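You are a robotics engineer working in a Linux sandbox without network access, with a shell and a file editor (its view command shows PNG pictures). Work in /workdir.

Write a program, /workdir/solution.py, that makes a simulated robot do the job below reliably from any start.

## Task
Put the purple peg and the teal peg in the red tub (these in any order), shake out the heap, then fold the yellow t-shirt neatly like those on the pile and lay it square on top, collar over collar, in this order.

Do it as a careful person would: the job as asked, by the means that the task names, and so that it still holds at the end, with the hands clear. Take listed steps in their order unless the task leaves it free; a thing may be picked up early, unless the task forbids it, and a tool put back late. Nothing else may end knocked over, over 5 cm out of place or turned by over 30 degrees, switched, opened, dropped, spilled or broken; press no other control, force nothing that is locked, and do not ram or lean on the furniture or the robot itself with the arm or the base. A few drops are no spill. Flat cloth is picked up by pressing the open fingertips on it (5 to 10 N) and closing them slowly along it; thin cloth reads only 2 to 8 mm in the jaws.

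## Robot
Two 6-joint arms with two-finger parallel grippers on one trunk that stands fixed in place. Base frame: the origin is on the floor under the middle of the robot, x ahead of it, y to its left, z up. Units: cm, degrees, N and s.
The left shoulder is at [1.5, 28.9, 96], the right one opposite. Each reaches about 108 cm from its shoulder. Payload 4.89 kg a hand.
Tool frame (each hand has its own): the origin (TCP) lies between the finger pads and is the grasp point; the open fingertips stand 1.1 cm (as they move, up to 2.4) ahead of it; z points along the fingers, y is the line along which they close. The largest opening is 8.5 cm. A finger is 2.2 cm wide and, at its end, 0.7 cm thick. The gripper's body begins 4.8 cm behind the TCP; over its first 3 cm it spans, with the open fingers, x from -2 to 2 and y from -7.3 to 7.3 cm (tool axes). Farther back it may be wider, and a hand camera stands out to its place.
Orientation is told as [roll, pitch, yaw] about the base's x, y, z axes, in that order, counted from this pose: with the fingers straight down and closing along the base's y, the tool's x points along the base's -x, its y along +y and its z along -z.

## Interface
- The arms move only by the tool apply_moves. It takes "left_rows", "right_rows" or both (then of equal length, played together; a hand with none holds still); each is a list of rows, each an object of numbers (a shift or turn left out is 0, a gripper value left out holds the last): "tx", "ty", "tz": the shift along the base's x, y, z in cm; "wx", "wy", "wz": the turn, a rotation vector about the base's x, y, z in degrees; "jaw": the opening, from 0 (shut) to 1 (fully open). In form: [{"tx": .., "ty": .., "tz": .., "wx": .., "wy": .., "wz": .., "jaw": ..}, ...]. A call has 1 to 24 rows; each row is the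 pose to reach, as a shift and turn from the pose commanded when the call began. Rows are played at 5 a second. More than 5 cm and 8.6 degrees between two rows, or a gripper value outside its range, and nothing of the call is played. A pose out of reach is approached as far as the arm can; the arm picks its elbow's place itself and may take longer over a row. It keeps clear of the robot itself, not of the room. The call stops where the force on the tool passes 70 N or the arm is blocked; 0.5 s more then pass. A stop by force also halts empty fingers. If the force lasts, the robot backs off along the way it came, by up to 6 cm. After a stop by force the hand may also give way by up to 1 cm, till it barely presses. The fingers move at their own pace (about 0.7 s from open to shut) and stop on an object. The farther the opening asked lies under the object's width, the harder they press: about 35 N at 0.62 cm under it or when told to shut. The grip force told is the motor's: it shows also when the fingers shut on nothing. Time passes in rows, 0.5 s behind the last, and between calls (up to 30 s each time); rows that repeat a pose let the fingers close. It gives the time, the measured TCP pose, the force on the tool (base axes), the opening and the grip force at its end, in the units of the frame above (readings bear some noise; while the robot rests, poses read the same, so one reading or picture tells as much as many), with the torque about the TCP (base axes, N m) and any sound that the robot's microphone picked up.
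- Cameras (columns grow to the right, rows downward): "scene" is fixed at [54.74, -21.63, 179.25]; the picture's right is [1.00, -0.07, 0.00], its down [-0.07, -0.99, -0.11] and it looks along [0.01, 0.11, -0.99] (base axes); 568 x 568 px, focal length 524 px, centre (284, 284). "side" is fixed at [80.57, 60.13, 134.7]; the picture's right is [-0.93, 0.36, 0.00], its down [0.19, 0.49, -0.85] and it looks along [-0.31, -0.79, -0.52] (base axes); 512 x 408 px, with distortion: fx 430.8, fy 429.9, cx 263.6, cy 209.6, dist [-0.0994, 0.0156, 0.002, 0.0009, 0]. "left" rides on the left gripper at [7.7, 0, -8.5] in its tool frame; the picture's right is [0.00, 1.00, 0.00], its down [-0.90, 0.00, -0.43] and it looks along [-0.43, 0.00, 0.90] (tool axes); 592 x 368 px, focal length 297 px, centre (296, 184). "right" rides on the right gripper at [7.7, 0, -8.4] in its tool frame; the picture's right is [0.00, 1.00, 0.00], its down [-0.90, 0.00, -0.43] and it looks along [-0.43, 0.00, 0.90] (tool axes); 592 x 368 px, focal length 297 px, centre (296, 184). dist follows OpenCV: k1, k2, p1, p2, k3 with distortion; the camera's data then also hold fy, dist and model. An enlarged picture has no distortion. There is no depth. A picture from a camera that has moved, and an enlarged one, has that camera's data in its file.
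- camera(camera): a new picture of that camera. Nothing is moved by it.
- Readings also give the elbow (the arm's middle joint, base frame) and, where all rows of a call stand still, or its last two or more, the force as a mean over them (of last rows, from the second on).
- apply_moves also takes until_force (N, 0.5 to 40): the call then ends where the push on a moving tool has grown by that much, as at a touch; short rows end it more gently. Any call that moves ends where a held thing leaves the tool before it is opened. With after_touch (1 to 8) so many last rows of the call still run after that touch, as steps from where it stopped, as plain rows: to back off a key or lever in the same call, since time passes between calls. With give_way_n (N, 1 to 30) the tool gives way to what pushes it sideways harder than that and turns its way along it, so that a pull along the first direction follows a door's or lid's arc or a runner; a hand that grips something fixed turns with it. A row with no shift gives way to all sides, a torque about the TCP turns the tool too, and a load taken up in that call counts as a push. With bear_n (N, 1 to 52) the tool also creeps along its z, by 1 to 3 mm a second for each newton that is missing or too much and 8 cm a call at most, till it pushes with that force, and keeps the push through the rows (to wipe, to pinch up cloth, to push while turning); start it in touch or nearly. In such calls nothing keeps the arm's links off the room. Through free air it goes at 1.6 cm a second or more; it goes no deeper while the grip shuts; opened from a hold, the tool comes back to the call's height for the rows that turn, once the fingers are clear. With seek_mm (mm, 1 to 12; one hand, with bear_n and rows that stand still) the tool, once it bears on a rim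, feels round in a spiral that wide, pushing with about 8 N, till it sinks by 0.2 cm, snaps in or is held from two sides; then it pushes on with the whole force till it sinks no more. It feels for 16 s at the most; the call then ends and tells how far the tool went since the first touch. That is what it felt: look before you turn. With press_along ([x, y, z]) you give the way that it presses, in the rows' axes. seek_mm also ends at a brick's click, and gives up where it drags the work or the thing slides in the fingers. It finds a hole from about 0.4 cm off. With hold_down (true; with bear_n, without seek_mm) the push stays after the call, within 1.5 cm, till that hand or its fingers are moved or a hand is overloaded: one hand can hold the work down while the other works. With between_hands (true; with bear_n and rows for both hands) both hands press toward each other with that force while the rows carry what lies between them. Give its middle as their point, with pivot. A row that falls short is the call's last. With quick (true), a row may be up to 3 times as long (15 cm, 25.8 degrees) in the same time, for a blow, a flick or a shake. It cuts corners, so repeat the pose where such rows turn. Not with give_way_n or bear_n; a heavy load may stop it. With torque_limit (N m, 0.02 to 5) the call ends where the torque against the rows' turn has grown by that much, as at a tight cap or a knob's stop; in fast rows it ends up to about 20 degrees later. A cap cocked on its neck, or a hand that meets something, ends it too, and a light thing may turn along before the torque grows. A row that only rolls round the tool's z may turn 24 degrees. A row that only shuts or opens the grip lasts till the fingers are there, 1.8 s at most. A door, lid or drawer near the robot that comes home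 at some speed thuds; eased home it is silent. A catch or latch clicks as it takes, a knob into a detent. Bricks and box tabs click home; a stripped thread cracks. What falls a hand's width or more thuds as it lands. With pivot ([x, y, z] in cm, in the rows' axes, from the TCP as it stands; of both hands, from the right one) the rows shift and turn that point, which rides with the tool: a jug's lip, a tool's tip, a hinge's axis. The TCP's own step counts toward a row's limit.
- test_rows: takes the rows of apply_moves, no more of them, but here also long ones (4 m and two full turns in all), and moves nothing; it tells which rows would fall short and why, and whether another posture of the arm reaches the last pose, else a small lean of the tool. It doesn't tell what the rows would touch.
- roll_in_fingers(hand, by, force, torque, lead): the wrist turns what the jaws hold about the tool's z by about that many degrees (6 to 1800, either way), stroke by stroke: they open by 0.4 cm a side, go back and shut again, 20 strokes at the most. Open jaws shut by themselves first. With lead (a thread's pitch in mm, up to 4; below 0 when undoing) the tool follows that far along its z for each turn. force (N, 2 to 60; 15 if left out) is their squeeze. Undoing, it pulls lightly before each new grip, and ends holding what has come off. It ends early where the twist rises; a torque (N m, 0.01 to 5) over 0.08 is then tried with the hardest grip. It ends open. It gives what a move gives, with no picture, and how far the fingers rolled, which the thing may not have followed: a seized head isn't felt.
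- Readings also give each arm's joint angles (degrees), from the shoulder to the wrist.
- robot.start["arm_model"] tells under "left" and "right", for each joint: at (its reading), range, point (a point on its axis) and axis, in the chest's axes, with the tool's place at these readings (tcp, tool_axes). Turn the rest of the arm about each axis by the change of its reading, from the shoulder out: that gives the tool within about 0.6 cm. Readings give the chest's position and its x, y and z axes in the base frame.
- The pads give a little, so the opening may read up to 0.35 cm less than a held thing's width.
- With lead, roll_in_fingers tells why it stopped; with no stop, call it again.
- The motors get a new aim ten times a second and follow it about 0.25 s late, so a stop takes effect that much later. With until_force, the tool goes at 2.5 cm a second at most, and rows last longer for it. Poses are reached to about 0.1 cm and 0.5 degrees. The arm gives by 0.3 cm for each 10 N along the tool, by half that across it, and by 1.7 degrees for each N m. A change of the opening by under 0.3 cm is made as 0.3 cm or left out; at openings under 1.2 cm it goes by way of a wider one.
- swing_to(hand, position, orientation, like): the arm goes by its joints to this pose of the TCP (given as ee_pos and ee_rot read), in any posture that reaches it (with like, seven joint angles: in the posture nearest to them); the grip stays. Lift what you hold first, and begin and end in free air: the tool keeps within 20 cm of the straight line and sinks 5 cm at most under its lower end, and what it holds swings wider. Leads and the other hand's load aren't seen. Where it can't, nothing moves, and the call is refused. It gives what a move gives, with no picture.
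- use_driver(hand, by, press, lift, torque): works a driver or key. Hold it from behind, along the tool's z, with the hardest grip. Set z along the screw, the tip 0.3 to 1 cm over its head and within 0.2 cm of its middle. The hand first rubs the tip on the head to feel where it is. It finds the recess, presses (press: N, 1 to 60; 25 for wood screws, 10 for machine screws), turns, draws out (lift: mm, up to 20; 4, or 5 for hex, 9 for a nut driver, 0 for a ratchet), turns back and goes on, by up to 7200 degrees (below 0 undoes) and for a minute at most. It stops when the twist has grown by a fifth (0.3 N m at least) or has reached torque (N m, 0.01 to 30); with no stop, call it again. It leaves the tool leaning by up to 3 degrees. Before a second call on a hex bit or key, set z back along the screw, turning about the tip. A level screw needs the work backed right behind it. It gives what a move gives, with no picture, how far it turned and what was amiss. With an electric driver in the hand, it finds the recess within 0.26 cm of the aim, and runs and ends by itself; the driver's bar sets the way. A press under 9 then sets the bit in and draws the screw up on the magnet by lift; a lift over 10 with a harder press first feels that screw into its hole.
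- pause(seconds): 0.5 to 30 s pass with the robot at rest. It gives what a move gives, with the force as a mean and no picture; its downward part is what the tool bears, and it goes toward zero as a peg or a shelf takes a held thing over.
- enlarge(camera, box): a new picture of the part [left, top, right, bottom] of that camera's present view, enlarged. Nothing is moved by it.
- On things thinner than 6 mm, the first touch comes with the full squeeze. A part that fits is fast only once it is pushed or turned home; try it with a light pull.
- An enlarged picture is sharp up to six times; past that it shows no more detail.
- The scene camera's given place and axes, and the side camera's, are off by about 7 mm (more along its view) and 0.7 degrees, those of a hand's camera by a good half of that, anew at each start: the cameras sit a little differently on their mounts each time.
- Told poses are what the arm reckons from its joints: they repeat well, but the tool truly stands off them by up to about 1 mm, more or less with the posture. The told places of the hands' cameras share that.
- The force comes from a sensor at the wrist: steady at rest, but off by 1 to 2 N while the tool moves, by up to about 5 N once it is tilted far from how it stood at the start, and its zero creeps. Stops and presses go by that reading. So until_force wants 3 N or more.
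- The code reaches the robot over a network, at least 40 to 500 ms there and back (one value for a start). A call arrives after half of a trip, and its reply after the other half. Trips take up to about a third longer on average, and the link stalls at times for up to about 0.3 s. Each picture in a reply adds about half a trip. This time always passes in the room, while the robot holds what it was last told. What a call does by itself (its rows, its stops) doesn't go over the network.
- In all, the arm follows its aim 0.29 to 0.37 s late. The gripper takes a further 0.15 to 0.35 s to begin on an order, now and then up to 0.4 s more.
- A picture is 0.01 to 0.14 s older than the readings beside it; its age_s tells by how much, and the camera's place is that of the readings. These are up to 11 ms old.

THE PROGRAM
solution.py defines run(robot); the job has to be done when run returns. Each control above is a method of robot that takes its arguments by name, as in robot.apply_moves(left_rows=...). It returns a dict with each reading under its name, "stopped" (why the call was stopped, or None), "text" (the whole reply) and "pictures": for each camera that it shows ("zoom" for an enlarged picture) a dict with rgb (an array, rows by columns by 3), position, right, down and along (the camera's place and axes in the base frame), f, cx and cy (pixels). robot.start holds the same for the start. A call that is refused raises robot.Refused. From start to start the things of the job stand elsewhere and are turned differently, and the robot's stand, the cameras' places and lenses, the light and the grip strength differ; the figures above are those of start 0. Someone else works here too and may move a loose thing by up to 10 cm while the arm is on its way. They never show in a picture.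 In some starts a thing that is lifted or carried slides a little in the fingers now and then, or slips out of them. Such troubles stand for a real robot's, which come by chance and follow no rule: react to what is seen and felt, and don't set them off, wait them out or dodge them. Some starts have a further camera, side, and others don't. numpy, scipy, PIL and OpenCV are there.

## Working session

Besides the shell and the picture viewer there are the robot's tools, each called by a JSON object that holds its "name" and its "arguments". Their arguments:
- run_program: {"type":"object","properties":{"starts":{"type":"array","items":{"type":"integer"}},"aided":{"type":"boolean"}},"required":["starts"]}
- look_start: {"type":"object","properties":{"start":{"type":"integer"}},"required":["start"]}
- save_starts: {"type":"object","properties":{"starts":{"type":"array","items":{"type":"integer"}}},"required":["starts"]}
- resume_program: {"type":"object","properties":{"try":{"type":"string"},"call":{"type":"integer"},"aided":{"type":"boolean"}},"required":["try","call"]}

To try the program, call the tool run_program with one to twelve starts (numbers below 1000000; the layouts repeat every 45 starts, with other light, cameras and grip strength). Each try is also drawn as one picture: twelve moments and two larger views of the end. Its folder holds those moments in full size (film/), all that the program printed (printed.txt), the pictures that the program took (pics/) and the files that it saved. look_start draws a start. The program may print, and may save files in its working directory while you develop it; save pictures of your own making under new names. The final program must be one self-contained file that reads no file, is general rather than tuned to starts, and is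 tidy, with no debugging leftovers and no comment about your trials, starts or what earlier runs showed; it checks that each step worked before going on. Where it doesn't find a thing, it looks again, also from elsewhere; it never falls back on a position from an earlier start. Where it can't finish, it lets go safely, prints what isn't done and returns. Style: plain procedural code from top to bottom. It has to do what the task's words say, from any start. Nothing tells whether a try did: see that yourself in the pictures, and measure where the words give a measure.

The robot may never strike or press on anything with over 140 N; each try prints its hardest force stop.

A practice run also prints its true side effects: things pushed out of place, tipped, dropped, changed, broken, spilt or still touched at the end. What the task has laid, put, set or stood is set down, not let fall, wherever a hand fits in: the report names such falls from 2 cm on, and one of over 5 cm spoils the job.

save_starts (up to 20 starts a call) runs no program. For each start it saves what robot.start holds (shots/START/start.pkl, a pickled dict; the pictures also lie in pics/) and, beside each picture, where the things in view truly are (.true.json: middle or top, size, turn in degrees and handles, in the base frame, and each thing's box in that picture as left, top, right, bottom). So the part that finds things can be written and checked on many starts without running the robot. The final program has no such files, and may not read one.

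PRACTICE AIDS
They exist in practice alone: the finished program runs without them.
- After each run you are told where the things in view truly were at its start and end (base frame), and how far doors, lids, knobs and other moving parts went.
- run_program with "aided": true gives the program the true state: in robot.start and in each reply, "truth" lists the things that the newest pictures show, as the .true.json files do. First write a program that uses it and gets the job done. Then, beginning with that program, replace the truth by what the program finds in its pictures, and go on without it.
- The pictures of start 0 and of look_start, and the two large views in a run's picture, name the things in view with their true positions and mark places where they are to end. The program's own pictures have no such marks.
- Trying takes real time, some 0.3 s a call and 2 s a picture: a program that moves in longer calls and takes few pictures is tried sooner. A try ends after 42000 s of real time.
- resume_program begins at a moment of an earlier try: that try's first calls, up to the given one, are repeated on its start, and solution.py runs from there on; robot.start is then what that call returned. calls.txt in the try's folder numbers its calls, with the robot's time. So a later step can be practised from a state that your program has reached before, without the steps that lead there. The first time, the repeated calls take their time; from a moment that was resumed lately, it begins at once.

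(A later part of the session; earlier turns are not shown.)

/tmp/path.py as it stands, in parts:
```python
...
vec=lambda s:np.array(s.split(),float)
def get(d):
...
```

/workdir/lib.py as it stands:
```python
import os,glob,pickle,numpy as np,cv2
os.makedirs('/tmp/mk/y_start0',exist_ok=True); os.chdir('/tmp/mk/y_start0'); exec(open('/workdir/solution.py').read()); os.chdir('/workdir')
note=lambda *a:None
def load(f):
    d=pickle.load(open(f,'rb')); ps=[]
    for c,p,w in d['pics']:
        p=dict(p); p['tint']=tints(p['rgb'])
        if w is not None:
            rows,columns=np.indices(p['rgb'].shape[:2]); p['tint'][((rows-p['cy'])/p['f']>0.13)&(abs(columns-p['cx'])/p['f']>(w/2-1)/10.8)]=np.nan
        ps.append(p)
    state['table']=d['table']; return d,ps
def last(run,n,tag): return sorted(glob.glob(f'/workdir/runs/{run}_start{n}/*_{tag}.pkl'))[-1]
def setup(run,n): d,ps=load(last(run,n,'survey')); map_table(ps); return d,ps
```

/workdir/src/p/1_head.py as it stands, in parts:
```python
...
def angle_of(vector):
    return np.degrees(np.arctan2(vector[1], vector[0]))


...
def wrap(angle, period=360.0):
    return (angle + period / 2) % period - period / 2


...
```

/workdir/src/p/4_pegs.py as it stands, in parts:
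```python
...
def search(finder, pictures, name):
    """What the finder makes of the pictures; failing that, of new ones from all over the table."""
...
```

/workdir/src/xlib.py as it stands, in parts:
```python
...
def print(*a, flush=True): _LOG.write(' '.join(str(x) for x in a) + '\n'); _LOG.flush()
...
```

```bash
cd /workdir; cat score.py; ls runs; ls runs/ | tail -3; ls /tmp/*.py; python3 score.py 015
```

```text
"""score.py run [starts]: the laid shirt in the frame of the true pile"""
import sys,re
exec(open('/workdir/lib.py').read())
from ortho import sheet
def frame_view(p,c,ax,z,s=11,hw=16,hl=17):
    v,u=np.indices((2*hl*s,2*hw*s)); W=c+((hl-v/s)[...,None]*ax+(hw-u/s)[...,None]*left_of(ax))
    r=np.dstack([W,np.full(u.shape,z)])-p['position']; d=r@p['along']
    return cv2.remap(p['rgb'],(p['cx']+p['f']*(r@p['right'])/d).astype('f4'),(p['cy']+p['f']*(r@p['down'])/d).astype('f4'),cv2.INTER_CUBIC)
ims=[]
for run in sys.argv[1].split(','):
  for dname in sorted(glob.glob(f'/workdir/runs/{run}_start*'),key=lambda s:int(s.split('start')[-1])):
    n=dname.split('start')[-1]
    if len(sys.argv)>2 and n not in sys.argv[2].split(','): continue
    fs=sorted(glob.glob(dname+'/*_laid.pkl'))
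    if not fs: print(n,'-'); continue
    setup(run,n)
    for f in (fs[:1] if run=='012' else fs):
        d,ps=load(f); pile=d['pile']; b=(d['truth'] or {}).get('folded blue t-shirt')
        first=pickle.load(open(sorted(glob.glob(dname+'/*_pile.pkl'))[-1],'rb'))['truth']; b=(first or {}).get('folded blue t-shirt')
        c,ax=(np.array(b['centre'][:2]),heading(b['yaw']+90)) if b else (pile['middle'],pile['axis'])
        m=find_folded(ps,pile["height"]+1.0); P=(cells(m)-c)@axes_of(ax).T
        lo,hi=P.min(0)-.12,P.max(0)+.12; plo,phi=np.percentile(P,2,0),np.percentile(P,98,0); r=rectangle(P)
        t=(d['truth'] or {}).get('yellow t-shirt'); nk=axes_of(ax)@(np.array(t['neck'][:2])-c) if t else np.zeros(2)
        e=[-lo[0]-11.45,hi[0]-11.45,hi[1]-9.45,-lo[1]-9.45]
        txt='%.1fx%.1f f%+.1f c%+.1f l%+.1f r%+.1f fill%.2f'%(hi[1]-lo[1],hi[0]-lo[0],*e,len(P)*CELL**2/np.prod(hi-lo))
        print(run,n.ljust(4),txt,'own %.1fx%.1f a%+.0f fill %.2f'%(r['width'],r['length'],wrap(angle_of(r['axis']),90),len(P)*CELL**2/(r['width']+.25)/(r['length']+.25)),'out %.1f'%max((plo-lo).max(),(hi-phi).max()),'neck',nk.round(1),t and (round(t['neck'][2]-78.2,1),round(t['top_z']-78.2,1)),'seen pile off',(axes_of(ax)@(pile['middle']-c)).round(1),round(wrap(angle_of(pile['axis'])-angle_of(ax)),1))
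        s=9; im=frame_view(ps[-1] if 'last' in sys.argv else ps[0],c,ax,d['table']+pile['height']+1.0,s).copy(); px=lambda q:(int((16-q[1])*s),int((17-q[0])*s))
        cv2.rectangle(im,px((11.45,9.45)),px((-11.45,-9.45)),(0,0,0),1)
        if t:
            for q in t['own_corners']+[t['neck']]: cv2.circle(im,px(axes_of(ax)@(np.array(q[:2])-c)),2,(255,0,255),1)
        cv2.putText(im,run+'/'+n,(3,12),0,.42,(200,0,200)); cv2.putText(im,txt,(1,im.shape[0]-4),0,.37,(0,0,0)); ims.append(im)
sheet(ims,6 if len(ims)>12 else 4)
002_start0
003_start0
004_start0
004_start14
004_start17
004_start4
004_start7
004_start9
005_start0
005_start10
005_start14
005_start17
005_start3
005_start4
005_start7
005_start9
006_start0
006_start1
007_start0
007_start1
008_start0
008_start1
008_start10
008_start14
008_start16
008_start17
008_start19
008_start3
008_start4
008_start7
008_start8
008_start9
009_start0
010_start1
011_start45
011_start46
011_start48
011_start49
011_start51
011_start52
011_start54
011_start55
011_start56
011_start59
011_start61
011_start62
012_start100
012_start101
012_start104
012_start107
012_start90
012_start91
012_start92
012_start93
012_start94
012_start96
012_start97
012_start99
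013_start135
013_start136
013_start137
013_start138
013_start139
013_start141
013_start142
013_start144
013_start145
013_start146
013_start149
013_start152
014_start180
014_start183
014_start184
014_start185
014_start188
014_start189
014_start190
014_start192
014_start193
014_start195
014_start198
014_start199
015_start20
015_start21
015_start22
015_start229
015_start23
015_start230
015_start233
015_start236
015_start238
015_start239
015_start24
015_start25
015_start239
015_start24
015_start25
/tmp/c.py
/tmp/c2.py
/tmp/crop.py
/tmp/dbg.py
/tmp/dr.py
/tmp/dr2.py
/tmp/dv.py
/tmp/e.py
/tmp/ed1.py
/tmp/fl.py
/tmp/fl2.py
/tmp/g2.py
/tmp/g3.py
/tmp/geo.py
/tmp/lay.py
/tmp/mk.py
/tmp/mp.py
/tmp/oc.py
/tmp/path.py
/tmp/pl.py
/tmp/pl2.py
/tmp/reach.py
/tmp/solution_008.py
/tmp/st.py
/tmp/stg.py
/tmp/t.py
/tmp/tz.py
015 20   20.9x23.9 f+1.7 c-0.6 l+2.8 r-0.8 fill0.71 own 18.3x21.9 a+11 fill 0.87 out 1.9 neck [9.6 2.8] (0.1, 4.0) seen pile off [-0.7  0.1] 1.1
015 21   19.2x22.9 f+0.1 c-0.0 l+1.3 r-1.0 fill0.85 own 19.0x22.7 a-0 fill 0.85 out 1.4 neck [11.  -0.7] (0.1, 3.8) seen pile off [-0.5  0.2] 1.8
015 22   21.1x25.1 f+3.8 c-1.5 l+0.7 r+1.5 fill0.78 own 20.8x24.8 a-1 fill 0.79 out 1.6 neck [ 9.8 -7.5] (0.0, 4.2) seen pile off [-1.5 -0.1] 0.7
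015 23   21.8x24.9 f+1.0 c+1.0 l+1.7 r+1.2 fill0.84 own 21.4x24.7 a+1 fill 0.84 out 1.4 neck [12.4 -0.8] (-0.5, 4.0) seen pile off [-0.8 -0.3] 0.9
015 24   20.8x23.9 f-0.1 c+1.1 l-2.2 r+4.1 fill0.82 own 21.1x22.5 a-6 fill 0.84 out 1.5 neck [12.  -4.8] (-0.4, 4.0) seen pile off [-0.5 -0.7] 0.4
015 25   21.7x24.0 f+0.1 c+1.0 l+1.9 r+0.9 fill0.80 own 21.1x23.7 a+3 fill 0.81 out 1.7 neck [11.7 -0.3] (0.1, 4.5) seen pile off [-0.6 -0.3] 0.5
015 229  18.9x14.2 f-8.6 c-0.1 l-0.1 r+0.1 fill0.68 own 14.2x18.0 a-10 fill 0.69 out 1.9 neck [ 9.9 -2.5] (0.6, 5.6) seen pile off [-0.1  0.1] 0.5
015 230  19.7x22.9 f-1.8 c+1.7 l-0.6 r+1.4 fill0.88 own 19.4x22.6 a-1 fill 0.88 out 1.4 neck [13.2 -1.2] (-1.8, 3.9) seen pile off [ 0.1 -0.3] 1.1
015 233  21.3x22.9 f-0.9 c+0.9 l+2.3 r+0.1 fill0.82 own 21.0x22.7 a+0 fill 0.82 out 1.9 neck [11.4  3.7] (0.0, 4.4) seen pile off [-0.6 -0.2] 0.2
015 236  21.9x25.5 f+1.9 c+0.7 l+3.1 r-0.1 fill0.73 own 20.1x24.7 a+7 fill 0.81 out 2.0 neck [10.7  5. ] (0.1, 4.3) seen pile off [-0.6 -0.7] -0.2
015 238  23.2x23.5 f-0.1 c+0.6 l+2.7 r+1.6 fill0.86 own 22.9x23.3 a+0 fill 0.86 out 1.7 neck [12.6 -1.1] (-1.4, 3.5) seen pile off [-0.8 -0. ] 1.2
015 239  19.4x21.9 f-2.6 c+1.6 l-0.7 r+1.2 fill0.74 own 19.3x20.2 a-13 fill 0.78 out 1.5 neck [11.6 -2.9] (0.3, 4.7) seen pile off [-0.3  0.1] 0.9
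```

```bash
cd /workdir; cat lib.py; cat /tmp/mk.py; cat /tmp/stg.py; nproc
```

```text
import os,glob,pickle,numpy as np,cv2
os.makedirs('/tmp/mk/y_start0',exist_ok=True); os.chdir('/tmp/mk/y_start0'); exec(open('/workdir/solution.py').read()); os.chdir('/workdir')
note=lambda *a:None
def load(f):
    d=pickle.load(open(f,'rb')); ps=[]
    for c,p,w in d['pics']:
        p=dict(p); p['tint']=tints(p['rgb'])
        if w is not None:
            rows,columns=np.indices(p['rgb'].shape[:2]); p['tint'][((rows-p['cy'])/p['f']>0.13)&(abs(columns-p['cx'])/p['f']>(w/2-1)/10.8)]=np.nan
        ps.append(p)
    state['table']=d['table']; return d,ps
def last(run,n,tag): return sorted(glob.glob(f'/workdir/runs/{run}_start{n}/*_{tag}.pkl'))[-1]
def setup(run,n): d,ps=load(last(run,n,'survey')); map_table(ps); return d,ps
exec(open('/workdir/lib.py').read())
from ortho import sheet
def fv(p,c,ax,z,s=9,hw=15,hl=16):
    v,u=np.indices((2*hl*s,2*hw*s)); W=c+((hl-v/s)[...,None]*ax+(hw-u/s)[...,None]*left_of(ax))
    r=np.dstack([W,np.full(u.shape,z)])-p['position']; d=r@p['along']
    return cv2.remap(p['rgb'],(p['cx']+p['f']*(r@p['right'])/d).astype('f4'),(p['cy']+p['f']*(r@p['down'])/d).astype('f4'),cv2.INTER_CUBIC),W
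ims=[]
for run,ns in (('012',(91,92,93,96,100,101,104,107)),('013',(137,141,144,139))):
  for n in ns:
    setup(run,n); d,ps=load(last(run,n,'bundle')); m=find_folded(ps,1.2)
    f=measure_shirt(m,heading(125 if n!=139 else 180))
    for p in ps:
        im,W=fv(p,f['middle'],f['axis'],75.2); im=im.copy()
        cs=cv2.findContours(map_value(m,W).astype('u1'),cv2.RETR_LIST,cv2.CHAIN_APPROX_NONE)[0]; cv2.drawContours(im,cs,-1,(255,0,255),1)
        cv2.putText(im,'%s %.1fx%.1f'%(n,f['width'],f['length']),(3,12),0,.42,(0,0,0)); ims.append(im)
sheet(ims,6)
exec(open('/workdir/lib.py').read())
import re,sys
from ortho import sheet
def frame_view(p,c,ax,z,s,hw,hl):
    v,u=np.indices((int(2*hl*s),int(2*hw*s))); W=c+((hl-v/s)[...,None]*ax+(hw-u/s)[...,None]*left_of(ax))
    r=np.dstack([W,np.full(u.shape,z)])-p['position']; d=r@p['along']
    return cv2.remap(p['rgb'],(p['cx']+p['f']*(r@p['right'])/d).astype('f4'),(p['cy']+p['f']*(r@p['down'])/d).astype('f4'),cv2.INTER_CUBIC)
vec=lambda s:np.array(s.split(),float)
def fr(l): return vec(re.search(r'middle:\[([^\]]*)\]',l).group(1)),heading(float(re.search(r'axis:<([^>]*)>',l).group(1))),float(re.search(r'width:(\S+)',l).group(1)),float(re.search(r'length:(\S+)',l).group(1))
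if __name__=='__main__':
  ims=[]
  for n in sys.argv[2].split(','):
    d=f'/workdir/runs/{sys.argv[1]}_start{n}'; L=open(d+'/log.txt').read().split('\n'); row=[]
    c,ax,w,l=fr([x for x in L if x.startswith('frame')][-1]); G=lambda t:sorted(glob.glob(d+f'/*_{t}.pkl'))
    P=lambda f,k=-1:pickle.load(open(f,'rb'))['pics'][k][1]
    row.append(frame_view(P(G('lay2')[-1]),c,ax,74.6,5.5,24,24))
    for f in (G('side')[0],G('side')[-1]):
        im=frame_view(P(f),c,ax,75.2,5.5,16,24).copy(); cv2.line(im,(88,0),(88,264),(0,0,0)); row.append(im)
    for f,x in zip(G('bundle'),[x for x in L if x.startswith('bundle')]):
        c,ax,w,l=fr(x); im=frame_view(P(f),c,ax,75.5,8.25,14,16).copy(); cv2.rectangle(im,(int(115.5-w*4.125),int(132-l*4.125)),(int(115.5+w*4.125),int(132+l*4.125)),(0,0,0)); row.append(im)
    im=np.hstack(row[:5]); cv2.putText(im,n,(3,12),0,.45,(200,0,200)); ims.append(im)
  sheet(ims,2)
2
```

View /workdir/pics/m.png

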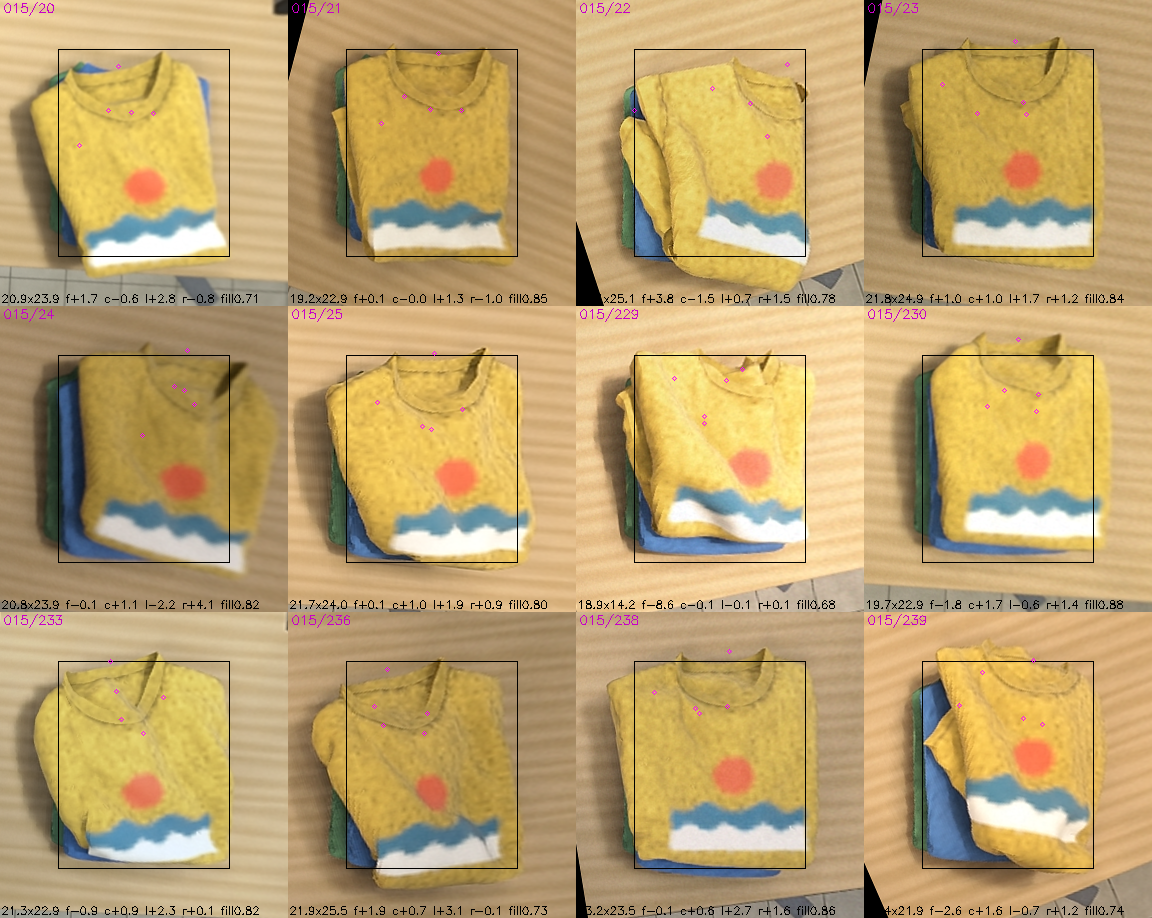

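```bash
cd /workdir; python3 score.py 013,014; cat src/v14.py src/v13.py; ls bak
```

```text
013 135  22.3x21.2 f-1.0 c-0.7 l+0.9 r+2.5 fill0.84 own 20.7x22.0 a-4 fill 0.85 out 1.7 neck [ 6.4 -3.9] (1.6, 4.2) seen pile off [-0.7 -0.2] 0.6
013 136  21.8x21.4 f-1.2 c-0.3 l+2.7 r+0.2 fill0.83 own 21.1x21.6 a-2 fill 0.83 out 1.5 neck [ 7.8 -3.3] (1.9, 4.2) seen pile off [-0.9 -0. ] 0.9
013 137  19.5x24.9 f+0.3 c+1.7 l-1.1 r+1.6 fill0.78 own 21.4x21.8 a-11 fill 0.79 out 2.1 neck [12.4 -4. ] (-2.8, 4.1) seen pile off [-0.3 -0.5] 0.5
013 138  17.7x28.8 f-2.6 c+8.5 l-4.5 r+3.4 fill0.61 own 15.4x29.3 a+21 fill 0.67 out 2.1 neck [0.3 2.8] (2.1, 6.7) seen pile off [-0.1 -0.1] 0.7
013 139  22.8x21.6 f-1.3 c-0.0 l+2.4 r+1.6 fill0.75 own 20.0x21.2 a+8 fill 0.84 out 2.1 neck [9.8 1.5] (1.4, 5.2) seen pile off [-0.6 -0.2] 0.5
013 141  22.3x21.8 f-1.5 c+0.4 l+2.2 r+1.2 fill0.79 own 21.6x21.9 a+1 fill 0.80 out 2.0 neck [12.  -1.5] (-1.5, 4.5) seen pile off [-0.1 -0.4] 0.9
013 142  26.8x21.1 f-1.7 c-0.0 l+6.4 r+1.4 fill0.73 own 19.2x26.5 a-17 fill 0.79 out 2.0 neck [ 6.5 -4.3] (1.2, 4.1) seen pile off [-0.4 -0.1] 1.4
013 144  24.6x23.4 f+2.0 c-1.5 l+6.0 r-0.2 fill0.80 own 22.9x24.5 a-2 fill 0.81 out 2.3 neck [ 9.5 -0. ] (0.1, 3.5) seen pile off [-0.8  0.1] 0.7
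013 145  28.8x21.3 f+0.5 c-2.1 l+7.3 r+2.6 fill0.76 own 20.3x27.3 a+7 fill 0.82 out 2.4 neck [ 5.1 -7.9] (0.1, 5.1) seen pile off [-0.5  0. ] 0.6
013 146  23.4x22.8 f-1.0 c+1.0 l+2.7 r+1.8 fill0.77 own 22.3x22.5 a+9 fill 0.80 out 2.1 neck [ 6.5 -1.5] (1.4, 5.6) seen pile off [-0.8  0.1] 0.4
149 -
013 152  21.4x26.1 f+0.9 c+2.3 l+1.1 r+1.4 fill0.75 own 20.7x25.4 a-22 fill 0.77 out 1.9 neck [ 9.5 -5.1] (0.1, 5.1) seen pile off [-0.5  0.1] 0.3
014 180  18.5x22.2 f-0.0 c-0.7 l+2.3 r-2.8 fill0.80 own 17.7x21.6 a+5 fill 0.84 out 1.5 neck [10.   3.9] (0.1, 4.2) seen pile off [-0.3 -0.1] 0.2
014 183  19.5x22.4 f+1.2 c-1.7 l+0.9 r-0.3 fill0.83 own 18.7x22.0 a+2 fill 0.86 out 1.6 neck [10.  -1.1] (0.1, 3.9) seen pile off [-1.  -0.2] 0.5
014 184  17.6x20.6 f-1.3 c-1.0 l-1.7 r+0.3 fill0.84 own 17.2x20.4 a-4 fill 0.84 out 1.2 neck [10.2 -2.2] (-1.3, 3.6) seen pile off [-0.3  0.1] 0.5
014 185  19.4x21.8 f-0.1 c-1.0 l-0.2 r+0.7 fill0.82 own 19.3x21.3 a+5 fill 0.82 out 1.5 neck [11.2 -1.7] (-1.3, 4.0) seen pile off [-0.8 -0.2] 0.7
014 188  18.7x23.4 f+0.3 c+0.2 l-2.8 r+2.6 fill0.76 own 18.8x20.9 a-12 fill 0.82 out 1.9 neck [10.7 -6.3] (-1.9, 3.2) seen pile off [-0.7  0. ] 0.4
014 189  21.7x24.1 f+0.2 c+1.0 l-0.2 r+3.0 fill0.82 own 22.2x22.2 a-7 fill 0.86 out 1.5 neck [11.4 -3.4] (-1.9, 4.4) seen pile off [-0.4 -0.5] 0.8
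014 190  21.1x24.6 f+1.0 c+0.8 l+1.6 r+0.7 fill0.77 own 20.3x22.5 a+9 fill 0.85 out 2.2 neck [10.8  1. ] (-0.1, 3.8) seen pile off [-0.4 -0.8] 0.4
014 192  18.9x22.2 f-1.0 c+0.2 l-0.6 r+0.6 fill0.84 own 17.7x22.5 a+5 fill 0.86 out 1.3 neck [11.2 -0.3] (0.1, 4.2) seen pile off [-0.3 -0.2] 1.0
014 193  19.5x24.4 f-0.1 c+1.6 l-2.6 r+3.2 fill0.72 own 19.5x21.6 a-12 fill 0.80 out 2.1 neck [11.5 -4.7] (-2.5, 3.8) seen pile off [-0.4 -0.2] 1.0
014 195  19.2x25.0 f+1.1 c+1.0 l+1.2 r-0.9 fill0.81 own 18.6x24.2 a+11 fill 0.84 out 1.9 neck [11.2  2.3] (0.1, 4.1) seen pile off [-0.6 -0.2] 1.7
014 198  20.1x22.5 f-0.7 c+0.3 l+1.9 r-0.7 fill0.81 own 19.9x22.1 a-0 fill 0.82 out 1.5 neck [10.8  0.9] (-1.5, 4.1) seen pile off [-0.2 -0.6] 0.7
014 199  17.1x21.9 f-1.0 c-0.0 l-1.7 r-0.1 fill0.89 own 16.8x21.6 a+2 fill 0.89 out 1.3 neck [10.6 -1. ] (-0.1, 3.8) seen pile off [-0.2 -0.2] 0.9
_CV = {'std': {}, 'small': dict(CORNER_OPENING=3.9, CORNER_FOLLOW=1.0), 'push': dict(CORNER_FOLLOW=1.35), 'tilt': dict(CORNER_TILT=22., CORNER_FOLLOW=0.9)}
VARIANTS = {180 + n: dict(WIDTH_MARGIN=w, TAPER=t, FLIP_DRAG=f, HEM_OPENING=h, **_CV[c]) for n, w, t, c, f, h in [
    (0, -0.3, 0.8, 'tilt', 3., 4.2), (3, -1.1, 1.4, 'std', 7., 4.2), (4, -0.3, 2.0, 'small', 3., 5.2), (9, -1.1, 0.8, 'std', 7., 5.2),
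    (10, -0.3, 1.4, 'std', 3., 4.2), (5, -1.1, 2.0, 'tilt', 7., 5.2), (8, -0.3, 0.8, 'small', 7., 4.2), (12, -1.1, 1.4, 'push', 3., 5.2),
    (13, -0.3, 2.0, 'push', 7., 4.2), (15, -1.1, 0.8, 'small', 3., 4.2), (18, -0.3, 1.4, 'tilt', 7., 5.2), (19, -1.1, 2.0, 'std', 3., 4.2)]}
VARIANTS = {n: dict(FLIP=f, DRAG_LIFT=l, CORNER_TWIST=t, LENGTH_MARGIN=1.2 if f != 'H' else 0.5) for n, f, l, t in [
    (139, 'C', 10., 0.), (152, 'C', 14., 90.), (149, 'C', 6., 40.), (135, 'H', 6., 90.), (136, 'H', 10., 40.), (138, 'H', 14., 90.),
    (142, 'H', 20., 40.), (145, 'H', 10., 0.), (146, 'H', 10., 90.), (137, 'F', 14., 40.), (144, 'F', 6., 0.), (141, 'F', 14., 0.)]}
VARIANTS[138]['SIDE_STATION'] = 5.5; VARIANTS[146]['SIDE_STATION'] = 6.5
p_014
```

View /workdir/pics/m.png

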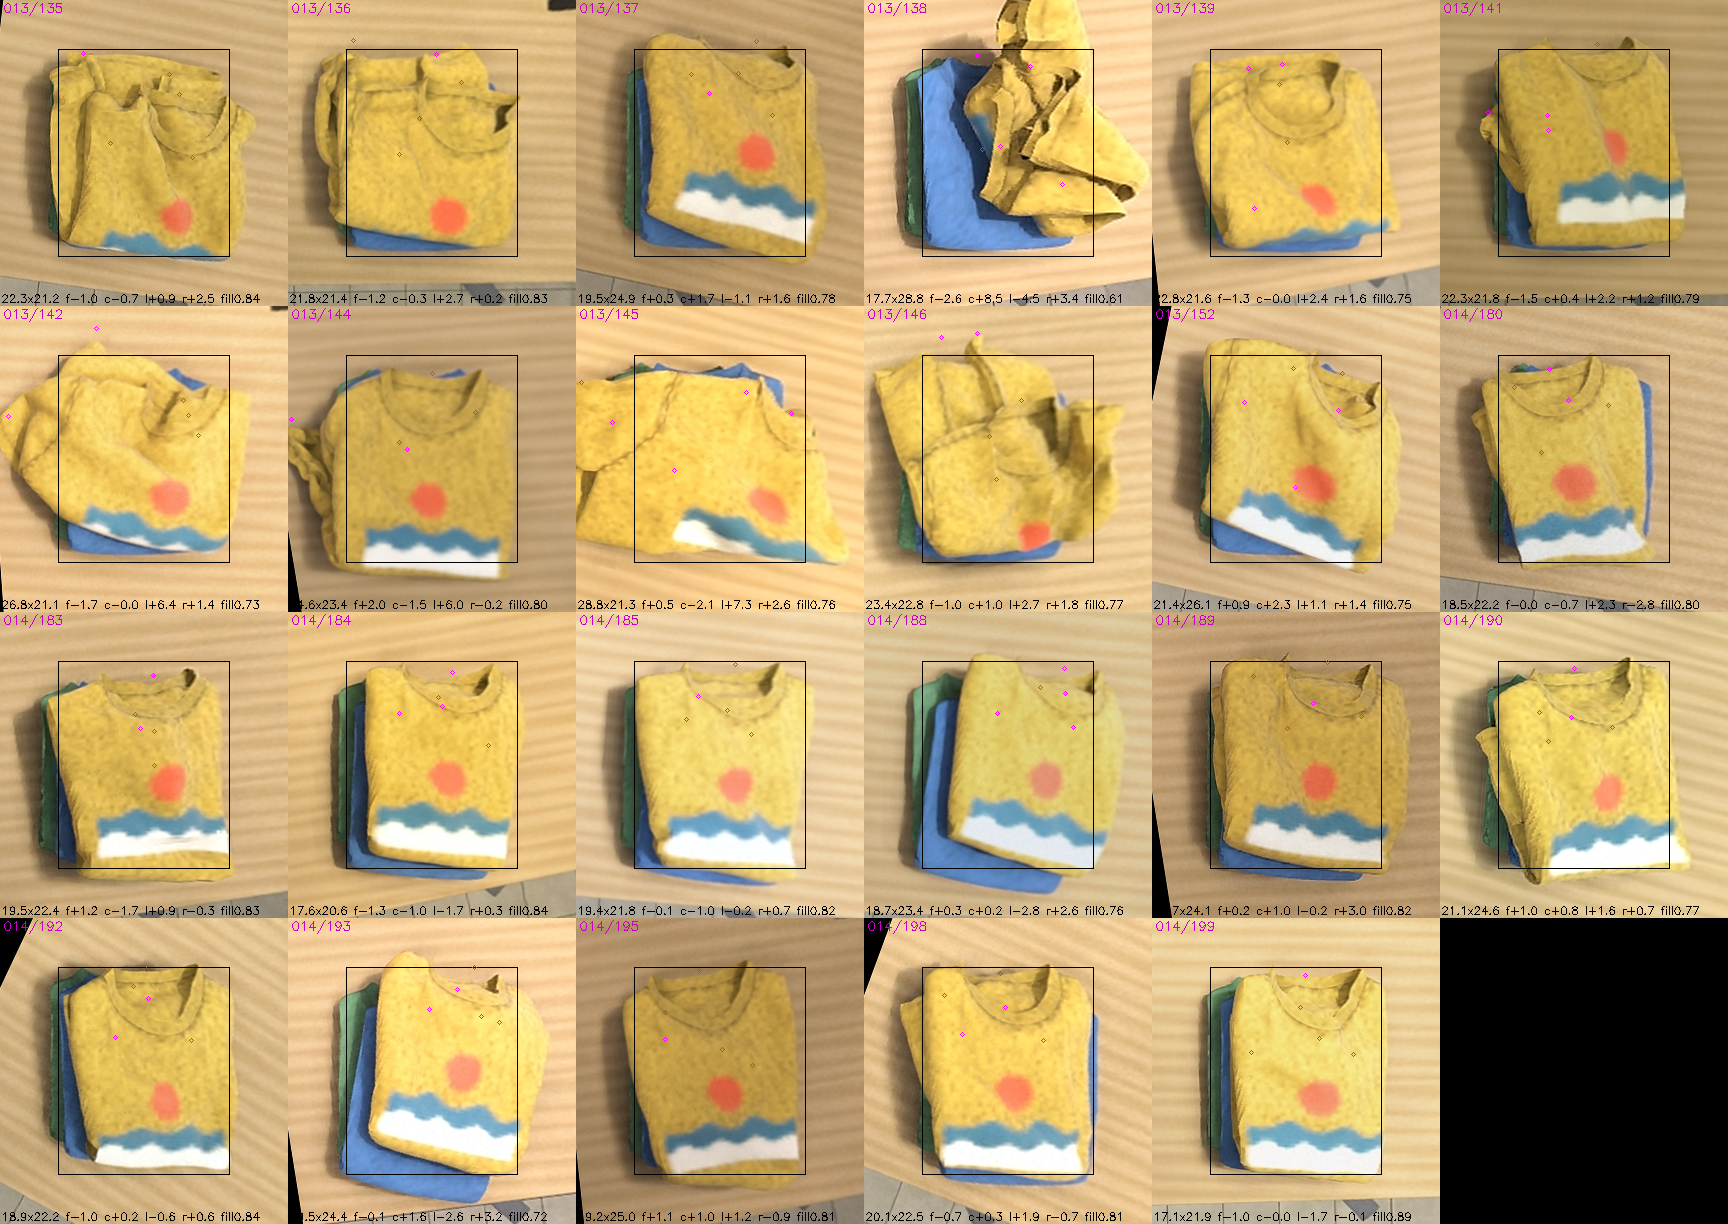

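```bash
cd /workdir; cat /tmp/path.py; cat /tmp/dr.py; grep -n -E "^(bundle|inset|drag|path|goals|DRAG|TRUTH drag|TRUTH bundle|TRUTH laid|laid|pile )" runs/015_start24/log.txt | cut -c1-420
```

```text
exec(open('/workdir/lib.py').read())
import re,sys
from ortho import sheet
def hands(l): return [np.array(x.split(),float) for x in re.findall(r'\| \[([^\]]*)\]',l)]
vec=lambda s:np.array(s.split(),float)
def get(d):
    L=open(d+'/log.txt').read().split('\n')
    if not any(l.startswith('laid') for l in L) or 'FLIP:H' in L[0] or 'TWIST:40' in L[0] or 'TWIST:90' in L[0]: return None
    R={}; b=[l for l in L if l.startswith('bundle')][-1]
    R['axis']=heading(float(re.search(r'axis:<([^>]*)>',b).group(1))); R['mid']=vec(re.search(r'middle:\[([^\]]*)\]',b).group(1)); R['w']=float(re.search(r'width:(\S+)',b).group(1)); R['l']=float(re.search(r'length:(\S+)',b).group(1))
    m=re.match(r'drag \[([^\]]*)\] \[([^\]]*)\] (\S+)',[l for l in L if l.startswith('drag ')][-1]); R['corner'],R['goal'],R['trail']=vec(m[1]),vec(m[2]),float(m[3])
    R['held']=hands([l for l in L if l.startswith('  . pinch<pinch_edge')][-1])[1]; R['end']=hands([l for l in L if l.startswith('  . draw_onto')][-1])[1]
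    fs=sorted(glob.glob(d+'/*.pkl')); R['B']=pickle.load(open([f for f in fs if f.endswith('bundle.pkl')][-1],'rb')); R['Ld']=pickle.load(open([f for f in fs if f.endswith('laid.pkl')][0],'rb'))
    R['pile']=R['Ld']['pile']; R['blue']=pickle.load(open([f for f in fs if f.endswith('pile.pkl')][-1],'rb'))['truth']['folded blue t-shirt']; R['blue2']=R['Ld']['truth']['folded blue t-shirt']
    R['first'],R['last']=[unit(R['corner'])@axes_of(e) for e in (R['axis'],R['pile']['axis'])]
    R['path'],R['head']=drag_path(R['held'][:2],R['first'],R['goal'],R['last'],R['trail']); R['v']=re.sub(r'[A-Z_]{5,}:|PAT:True','',L[0][8:])
    return R
if __name__=='__main__':
  ims=[]
  for run in sys.argv[1:]:
    for d in sorted(glob.glob(f'/workdir/runs/{run}_start*'),key=lambda s:int(s.split('start')[-1])):
        R=get(d)
        if not R: continue
        t0,t1=R['B']['truth']['yellow t-shirt'],R['Ld']['truth']['yellow t-shirt']; out=[]
        for k in ('centre','neck'):
            a,b=np.array(t0[k][:2])-R['held'][:2],np.array(t1[k][:2])-R['end'][:2]
            out.append('%s r%.1f%+.1f a%.0f da%+.1f'%(k,np.linalg.norm(a),np.linalg.norm(b)-np.linalg.norm(a),wrap(angle_of(a)-angle_of(R['axis'])),wrap(angle_of(b)-angle_of(a)-(angle_of(R['pile']['axis'])-angle_of(R['axis'])))))
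        A=axes_of(heading(R['blue']['yaw']+90)); c=np.array(R['blue']['centre'][:2])
        print(d.split('/')[-1].replace('_start','/').ljust(8),R['corner'],'model a%.0f da%+.1f'%(angle_of(-R['corner']),wrap(R['head'][-1]-angle_of(R['last']))),*out,'turn %.0f'%(angle_of(R['pile']['axis'])-angle_of(R['axis'])),'blue',A@(np.array(R['blue2']['centre'][:2])-c),R['blue2']['yaw']-R['blue']['yaw'],'end',A@(R['end'][:2]-c),R['end'][4:6],'c',A@(np.array(t1['centre'][:2])-c))
        im=np.full((330,300,3),255,'u1'); px=lambda P:np.rint(np.c_[200-((P-c)@A.T)[:,1]*4,250-((P-c)@A.T)[:,0]*4]).astype('i4')
        box=lambda m,ax,l,w:m+np.array([[1,1],[1,-1],[-1,-1],[-1,1]])*[l/2,w/2]@axes_of(ax)
        cv2.polylines(im,[px(box(c,A[0],22.9,18.9))],1,(0,0,255)); cv2.polylines(im,[px(np.vstack([R['held'][:2],R['path']]))],0,(255,0,0))
        for p,h in list(zip(R['path'],R['head']))[3::4]:
            ax=heading(angle_of(R['axis'])+h-angle_of(R['first'])); cv2.polylines(im,[px(box(p-R['corner']@axes_of(ax),ax,R['l'],R['w']))],1,(200,170,0))
        cv2.putText(im,d.split('start')[-1]+' '+str(A@(np.array(R['blue2']['centre'][:2])-c))+' %d'%(R['blue2']['yaw']-R['blue']['yaw']),(3,12),0,.45,(0,0,0)); ims.append(im)
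  sheet(ims,6)
import sys,glob,pickle,cv2,numpy as np
sys.path.insert(0,'/workdir'); from ortho import sheet
from view import top
ims=[]; k=int(sys.argv[3]) if len(sys.argv)>3 else 1
for n in sys.argv[2].split(','):
    d=f'/workdir/runs/{sys.argv[1]}_start{n}'
    ims.append(top(sorted(glob.glob(d+'/*_bundle.pkl'))[-1],8,17,-1,z=75.5))
    for f in sorted(glob.glob(d+'/*_drag.pkl'))[:3]:
        D=pickle.load(open(f,'rb')); p=D['pics'][k][1]; im=cv2.rotate(p['rgb'],cv2.ROTATE_180); s=430/im.shape[1]; im=cv2.resize(im,None,fx=s,fy=s,interpolation=cv2.INTER_AREA)
        cv2.putText(im,n,(3,12),0,.42,(200,0,200)); ims.append(im)
sheet(ims,4)
40:pile {origin:[101.3 -56.4] axis:<53.4> width:17.59 length:21.11 middle:[107.6 -47.9] sides:[9.054 8.927] area:361.4 height:4}
44:pile {origin:[101.2 -56.3] axis:<53.4> width:17.53 length:21.11 middle:[107.5 -47.9] sides:[9.026 8.907] area:360.6 height:4}
49:pile felt {origin:[101.4 -56.4] axis:<53.4> width:17.68 length:21.24 middle:[107.7 -47.9] sides:[9.096 8.989] area:365.8 height:3.658}
115:bundle {origin:[77.7 -6.3] axis:<-6.9> width:17.5 length:21.38 middle:[88.3 -7.6] sides:[9.182 9.116] area:365}
116:TRUTH bundle {centre:[87.1 -7.1 75.5] top_z:78 own_corners:[[95 -6.1 75.4] [96.1 -6.2 75.8] [86.3 -10 74.7] [93 -4.9 75.2]] lies_open:0.26 neck:[99.3 -7.6 74.5]}
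129:pile {origin:[101.4 -56.5] axis:<53.4> width:17.67 length:21.24 middle:[107.7 -47.9] sides:[9.072 8.993] area:365.5 height:3.658}
131:bundle {origin:[ 82.3 -14.5] axis:<128.0> width:18.18 length:22.88 middle:[75.3 -5.5] sides:[9.91 9.907] area:407.1}
132:TRUTH bundle {centre:[76.5 -6.6 75.6] top_z:78.4 own_corners:[[73.3 -0.7 74.4] [75.6 -0.1 74.5] [72.5 -5.8 76.2] [74.4 0 74.6]] lies_open:0.28 neck:[69.5 4.3 74.2]}
133:inset 2.3
138:drag [-8.1 -6.3] [107.6 -58.7] 16.51
139:path miss 0.7009 slant 28.75 12.34 reach 105.3
140:goals {right:[111.1 -36.9  87.7  -2.6  41.4  12.3   0. ]} {right:[110.  -49.9  86.6 -24.   36.4   9.6   0. ]} {right:[107.6 -58.7  79.3 -35.9  34.5  15.    0. ]}
143:DRAG 24.73 [110.7 -34.4  87.7   1.4  40.5  11.6   0. ] [[107.5 -47.1 77.1] -37]
144:TRUTH drag {centre:[109 -30.5 78.9] top_z:90 own_corners:[[112.1 -25.5 74.2] [114.2 -27.7 74.5] [107.8 -28.3 76] [113.1 -26 74.2]] lies_open:0.22 neck:[112.4 -18.9 74.2]}
146:DRAG 15.25 [111.1 -43.9  87.7 -14.1  39.   13.7   0. ] [[107.5 -47.1 77.1] -37]
147:TRUTH drag {centre:[110.7 -36.7 80.1] top_z:89.9 own_corners:[[115.3 -33.2 74.2] [115.7 -35.6 75.2] [110.4 -33.2 78.5] [115.5 -34 74.4]] lies_open:0.24 neck:[118.6 -28.6 74.2]}
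149:DRAG 7.348 [109.5 -51.6  85.2 -26.8  37.2  14.7   0. ] [[107.5 -47.1 77.1] -37]
150:TRUTH drag {centre:[110.1 -42.6 80.3] top_z:87.2 own_corners:[[115.7 -37 77.9] [116.6 -39.6 79.2] [109.8 -38.9 79.8] [116.2 -38.1 78.2]] lies_open:0.25 neck:[117.8 -35.5 74.7]}
152:DRAG 4.037 [108.6 -54.8  82.5 -31.6  33.4   9.9   0. ] [[107.5 -47.1 77.1] -37]
153:TRUTH drag {centre:[109.6 -45 79.9] top_z:84.6 own_corners:[[115.6 -39.5 78.4] [116.2 -42.2 79.3] [109.5 -41.3 79.8] [116.1 -40.5 78.7]] lies_open:0.25 neck:[117.9 -37.6 75.8]}
155:DRAG 0 [107.6 -58.7  79.3 -35.9  34.5  15.    0. ] [[107.5 -47.1 77.1] -37]
156:TRUTH drag {centre:[109.1 -48.4 79.5] top_z:82.1 own_corners:[[115.2 -42.6 78.4] [115.7 -45.6 79.3] [109.1 -44.9 79.8] [115.7 -43.6 78.9]] lies_open:0.27 neck:[118.6 -40.3 77.8]}
161:laid {origin:[103.1 -56.6] axis:<48.7> width:19.2 length:21.96 middle:[110.3 -48.3] sides:[10.72 10.03] area:401.8} off [ 1.2 -2.3]
162:TRUTH laid {centre:[109.1 -48.4 79.5] top_z:82.2 own_corners:[[115.1 -42.7 78.4] [115.6 -45.6 79.3] [109 -44.9 79.8] [115.7 -43.7 78.8]] lies_open:0.28 neck:[118.6 -40.4 77.8]}
```

```bash
cd /workdir; cat > /tmp/he.py <<'E'
import sys; a=sys.argv; sys.argv=['x']
exec(open('/tmp/path.py').read().split("if __name__")[0])
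for d in sorted(glob.glob(f'/workdir/runs/{a[1]}_start*'),key=lambda s:int(s.split('start')[-1])):
    R=get(d); L=open(d+'/log.txt').read().split('\n'); t0=R['B']['truth']['yellow t-shirt']
    out=[]
    for key in ('neck','centre'):
        a0=np.array(t0[key][:2])-R['held'][:2]; row=[]
        for i,l in enumerate(L):
            if l.startswith('DRAG') and L[i+1].startswith('TRUTH drag'):
                h=vec(re.search(r'\[([^\]]*)\]',l).group(1)); p=vec(re.search(key+r':\[([^\]]*)\]',L[i+1]).group(1))
                k=np.linalg.norm(R['path']-h[:2],axis=1).argmin(); v=p[:2]-h[:2]
                row.append('%4.0f:%+5.1f(%4.1f)'%(float(l.split()[1]),wrap(angle_of(v)-angle_of(a0)-(R['head'][k]-angle_of(R['first']))),np.linalg.norm(v)-np.linalg.norm(a0)))
        out.append(' '.join(row))
    print(d.split('start')[-1].ljust(4),R['v'][:22],'turn %.0f miss %.0f'%(angle_of(R['pile']['axis'])-angle_of(R['axis']),wrap(R['head'][-1]-angle_of(R['last']))),'lean',R['end'][4:6],'pile',R['pile']['middle'],'%.0f'%angle_of(R['pile']['axis']),'\n    neck',out[0],'\n    cent',out[1])
E
python3 /tmp/he.py 015; python3 /tmp/path.py 014 015
```

```text
20   {8 0.8 0} turn -81 miss 1 lean [ 1.1 14.9] pile [ 95.5 -42.5] 49 
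    neck   24: +5.2(-4.4)   15: +4.4(-2.8)    7: +6.1(-1.5)    3: +7.5( 1.1)    0: +6.8( 1.0) 
    cent   24:+14.7(-3.2)   15: +5.1(-1.4)    7: +5.2(-0.5)    3: +5.0( 0.3)    0: +4.0( 0.6)
21   {10 1.6 0} turn -63 miss 0 lean [17.1 14.5] pile [100.8 -38. ] 67 
    neck   23:-15.7(-7.1)   15:-11.7(-4.8)    9: -8.4(-4.3)    4: -4.7(-1.0)    0: -5.2( 0.6) 
    cent   23: +7.6(-4.0)   15: -3.3(-2.1)    9: -2.9(-1.1)    4: -1.7(-0.3)    0: -3.7( 1.1)
22   {12 0.8 0} turn -101 miss 1 lean [ -8.9 -16.2] pile [ 96.5 -47.9] 27 
    neck   24:-25.5(-6.6)   14:-18.7(-5.6)    8: -5.5(-3.3)    4: -1.8(-0.9)    0: -3.9( 0.4) 
    cent   24: -9.8(-4.5)   14: -9.6(-1.9)    8: -6.5( 0.3)    4: -3.8( 1.2)    0: -4.2( 1.0)
23   {8 1.6 0} turn -75 miss 1 lean [15.2  9.7] pile [ 99.  -54.7] 53 
    neck   23: -4.7(-3.2)   16: -9.6(-2.5)    8: -4.7(-2.5)    3: -1.9(-1.0)    0: -1.2( 1.0) 
    cent   23: -2.6(-2.8)   16: -8.1(-0.8)    8: -6.1( 0.1)    3: -3.4( 0.8)    0: -3.3( 1.7)
24   {10 0.8 0} turn -75 miss 1 lean [35.1 15.1] pile [107.7 -47.9] 53 
    neck   25:-21.2(-5.1)   15:-25.4(-3.6)    7:-13.9(-2.5)    4:-10.4(-1.1)    0: -8.7( 0.8) 
    cent   25:-18.0(-5.1)   15:-22.8(-2.2)    7:-17.1(-0.4)    4:-14.4( 0.5)    0:-12.7( 1.0)
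25   {12 1.6 0} turn -83 miss 2 lean [25.7 15.3] pile [108.  -36.6] 47 
    neck   24:-15.0(-7.3)   14:-12.0(-5.2)    7: -5.6(-3.8)    2: -0.9( 0.0)    0: -0.4( 0.4) 
    cent   24: +1.7(-4.8)   14: -4.5(-2.2)    7: -1.3(-1.3)    2: -2.0( 1.1)    0: -2.3( 1.4)
229  {8 1.6 1} turn -93 miss 1 lean [ 9.8 14.3] pile [ 98.8 -55.6] 34 
    neck   25:-17.4(-3.3)   15:-24.2(-3.7)    9:-15.0(-1.7)    3:-10.4(-0.6)    0: -9.3( 0.5) 
    cent   25:-13.2(-1.7)   15:-21.4( 0.6)    9:-14.8( 1.5)    3:-12.9( 2.1)    0:-12.5( 2.9)
230  {8 0.8 0} turn -76 miss 1 lean [20.3 15.2] pile [104.1 -46.8] 50 
    neck   25:-11.9(-3.0)   16:-20.7(-2.2)    7: -9.8(-1.7)    3: -7.6(-1.3)    0: -6.5( 0.7) 
    cent   25:-11.7(-3.0)   16:-19.0(-1.5)    7:-15.1( 0.2)    3:-13.9( 0.9)    0:-11.6( 1.3)
233  {10 1.6 0} turn -86 miss 1 lean [10.4 15.1] pile [ 98.3 -47.1] 47 
    neck   24: -3.1(-5.1)   15: -6.5(-2.6)    7: -2.7(-1.4)    3: +1.0( 1.4)    0: +1.3( 2.4) 
    cent   24: +6.4(-3.8)   15: -3.4(-1.2)    7: -1.7(-0.2)    3: -0.1( 1.4)    0: -0.8( 2.0)
236  {12 0.8 0} turn -95 miss 15 lean [21.9 14.6] pile [109.8 -32.8] 36 
    neck   24:-19.8(-7.5)   16:-13.5(-4.7)    8: -7.1(-1.9)    2: -5.0( 0.8)    0: -4.1( 1.1) 
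    cent   24: -8.3(-5.6)   16:-10.2(-2.3)    8: -8.9( 0.2)    2: -8.5( 1.2)    0: -7.6( 1.2)
238  {10 0.8 0} turn -90 miss 1 lean [ 7.2 14.8] pile [ 98.8 -43.5] 39 
    neck   23: -6.8(-4.1)   15: -7.5(-2.7)    8: -6.1(-0.7)    3: -0.8( 0.5)    0: -0.1( 2.0) 
    cent   23: -0.9(-4.0)   15: -6.6(-1.7)    8: -7.1( 0.5)    3: -4.3( 1.5)    0: -2.8( 1.8)
239  {12 1.6 1} turn -103 miss 3 lean [ 8.2 12.9] pile [102.4 -44.1] 24 
    neck   24:-34.9(-6.2)   14:-27.0(-5.8)    7:-16.1(-3.6)    5:-12.7(-1.6)    0: -9.8( 0.6) 
    cent   24:-22.6(-3.3)   14:-20.7(-1.6)    7:-12.6(-1.4)    5:-12.9(-0.3)    0:-15.2( 1.4)
014/180  [-8.7 -5.6] model a33 da+0.7 centre r9.5+1.5 a39 da+3.0 neck r21.1+0.7 a20 da+5.9 turn -74 blue [0. 0.] 0.0 end [-9.6 -5.7] [10.9 10.2] c [-1.5  1.6]
014/183  [-8.  -5.4] model a34 da+8.6 centre r8.6+0.7 a36 da-0.4 neck r19.8+0.2 a9 da+3.8 turn -86 blue [-0.1 -0.1] 0.0 end [-9.5 -5.7] [22.9 10.4] c [-2.  -0.3]
014/184  [-9.  -5.3] model a30 da+1.6 centre r8.8+1.2 a39 da-12.8 neck r20.4-0.1 a15 da-6.8 turn -94 blue [-2.4 -0.4] -6.0 end [-9.8 -5.2] [ 6.  13.4] c [-0.9 -0.8]
014/185  [-9.  -5.8] model a33 da+1.2 centre r9.9+1.5 a36 da-3.7 neck r21.7+0.2 a12 da-1.3 turn -79 blue [-2.  -0.8] -7.0 end [-10.3  -6.2] [16.7 10. ] c [-0.7  0. ]
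014/188  [-9.3 -6. ] model a33 da+1.3 centre r9.9+1.5 a36 da-20.3 neck r21.0+0.3 a14 da-15.2 turn -81 blue [-2.8 -0.4] -11.0 end [-10.5  -6. ] [ 7.7 14.9] c [ 0.4 -2.9]
014/189  [-8.8 -6.8] model a38 da+0.8 centre r10.6+1.2 a42 da-8.3 neck r22.1-0.6 a16 da-5.8 turn -84 blue [-1.5 -0.9] -6.0 end [-9.7 -7.5] [ 8.5 14.4] c [ 0.  -0.8]
014/190  [-7.4 -5.7] model a38 da+5.3 centre r8.5+1.5 a45 da+1.8 neck r20.2+0.4 a18 da+3.8 turn -70 blue [-0.9 -0.8] 0.0 end [-8.3 -6.6] [37.4  9.9] c [-1.6  0.8]
014/192  [-7.2 -5.6] model a38 da+0.4 centre r7.3+2.0 a48 da-13.3 neck r17.4+2.6 a18 da-2.9 turn -52 blue [0. 0.] 0.0 end [-8.  -5.9] [24.1 -0.7] c [-0.4 -0.5]
014/193  [-9.1 -6.2] model a34 da+0.9 centre r9.1+2.6 a40 da-21.2 neck r20.9+0.8 a16 da-11.8 turn -90 blue [-2.6 -0.5] -13.0 end [-10.   -6.5] [ 4.1 14.4] c [ 1.  -2.5]
014/195  [-8.9 -5.6] model a32 da+1.5 centre r8.9+1.4 a42 da-2.1 neck r21.7+1.0 a18 da+2.0 turn -90 blue [-0.1 -0.2] 0.0 end [-9.9 -6.1] [10.5 14. ] c [-2.2  0.7]
014/198  [-8.4 -6.2] model a36 da+0.5 centre r10.0+2.0 a47 da-4.6 neck r21.3+0.0 a20 da+0.1 turn -55 blue [-2.2 -1.5] -2.0 end [-9.1 -6.8] [21.7  4.8] c [-0.4  1.4]
014/199  [-8.2 -5.3] model a33 da+0.8 centre r8.5+0.3 a42 da-6.0 neck r20.7-0.7 a16 da-3.6 turn -86 blue [-1.1 -0.5] -3.0 end [-8.8 -5.8] [3.4 4.6] c [-1.7 -0.6]
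015/20   [-7.6 -5.7] model a37 da+0.9 centre r8.8+0.5 a43 da+5.6 neck r19.3+1.0 a17 da+7.6 turn -81 blue [0. 0.] 0.0 end [-8.7 -5.8] [ 1.1 14.9] c [-2.7  1.2]
015/21   [-7.9 -5.6] model a35 da+0.4 centre r8.4+1.2 a42 da-3.4 neck r19.9+0.7 a17 da-4.8 turn -63 blue [0. 0.] 0.0 end [-8.9 -5.7] [17.1 14.5] c [-1.7  0.5]
015/22   [-9.1 -7. ] model a38 da+1.1 centre r10.3+0.3 a33 da-3.9 neck r21.3-0.3 a4 da-4.9 turn -101 blue [-0.3 -0.2] -1.0 end [-11.1  -7.3] [ -8.9 -16.2] c [-1.9 -2.1]
015/23   [-8.9 -6.5] model a36 da+0.7 centre r10.3+1.7 a38 da-2.6 neck r22.5+1.0 a15 da-0.5 turn -75 blue [0. 0.] -1.0 end [-10.2  -6.9] [15.2  9.7] c [-0.5  0.1]
015/24   [-8.1 -6.3] model a38 da+0.7 centre r9.4+0.9 a40 da-12.1 neck r20.6+0.6 a14 da-8.2 turn -75 blue [-0.1 -0.1] 0.0 end [-9.1 -7. ] [35.1 15.1] c [-0.1 -2.1]
015/25   [-9. -7.] model a38 da+2.3 centre r10.3+1.5 a40 da-0.0 neck r22.5+0.3 a16 da+1.7 turn -83 blue [0. 0.] 0.0 end [-10.   -7.3] [25.7 15.3] c [-1.   0.3]
015/229  [-6.9 -5.4] model a38 da+1.0 centre r6.9+3.2 a49 da-11.4 neck r17.2+0.5 a17 da-7.9 turn -93 blue [0. 0.] 0.0 end [-7.6 -5.4] [ 9.8 14.3] c [0.4 0.8]
015/230  [-8.  -6.1] model a37 da+1.1 centre r9.5+1.3 a43 da-10.5 neck r21.6+0.7 a18 da-5.2 turn -76 blue [-0.4 -0.3] -2.0 end [-8.3 -6.6] [20.3 15.2] c [ 0.6 -0.5]
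015/233  [-7.6 -6.4] model a40 da+0.9 centre r9.1+2.1 a42 da+0.1 neck r20.4+2.4 a25 da+2.2 turn -86 blue [0. 0.] -1.0 end [-8.8 -6.7] [10.4 15.1] c [-0.5  0.8]
015/236  [-9.1 -5.8] model a33 da+15.0 centre r10.2+1.3 a37 da+8.4 neck r22.8+1.1 a18 da+11.4 turn -95 blue [0. 0.] 0.0 end [-10.3  -6.6] [21.9 14.6] c [-2.1  1.5]
015/238  [-8.3 -7.5] model a42 da+0.9 centre r10.6+1.8 a40 da-2.3 neck r21.1+1.9 a15 da+0.7 turn -90 blue [-0.9 -0.7] -4.0 end [-9.5 -7.7] [ 7.2 14.8] c [0.2 0.1]
015/239  [-9.4 -5.5] model a30 da+3.0 centre r9.0+1.4 a32 da-13.3 neck r21.3+0.6 a13 da-7.2 turn -103 blue [0. 0.] 0.0 end [-10.1  -5.5] [ 8.2 12.9] c [-0.3 -1.9]
```

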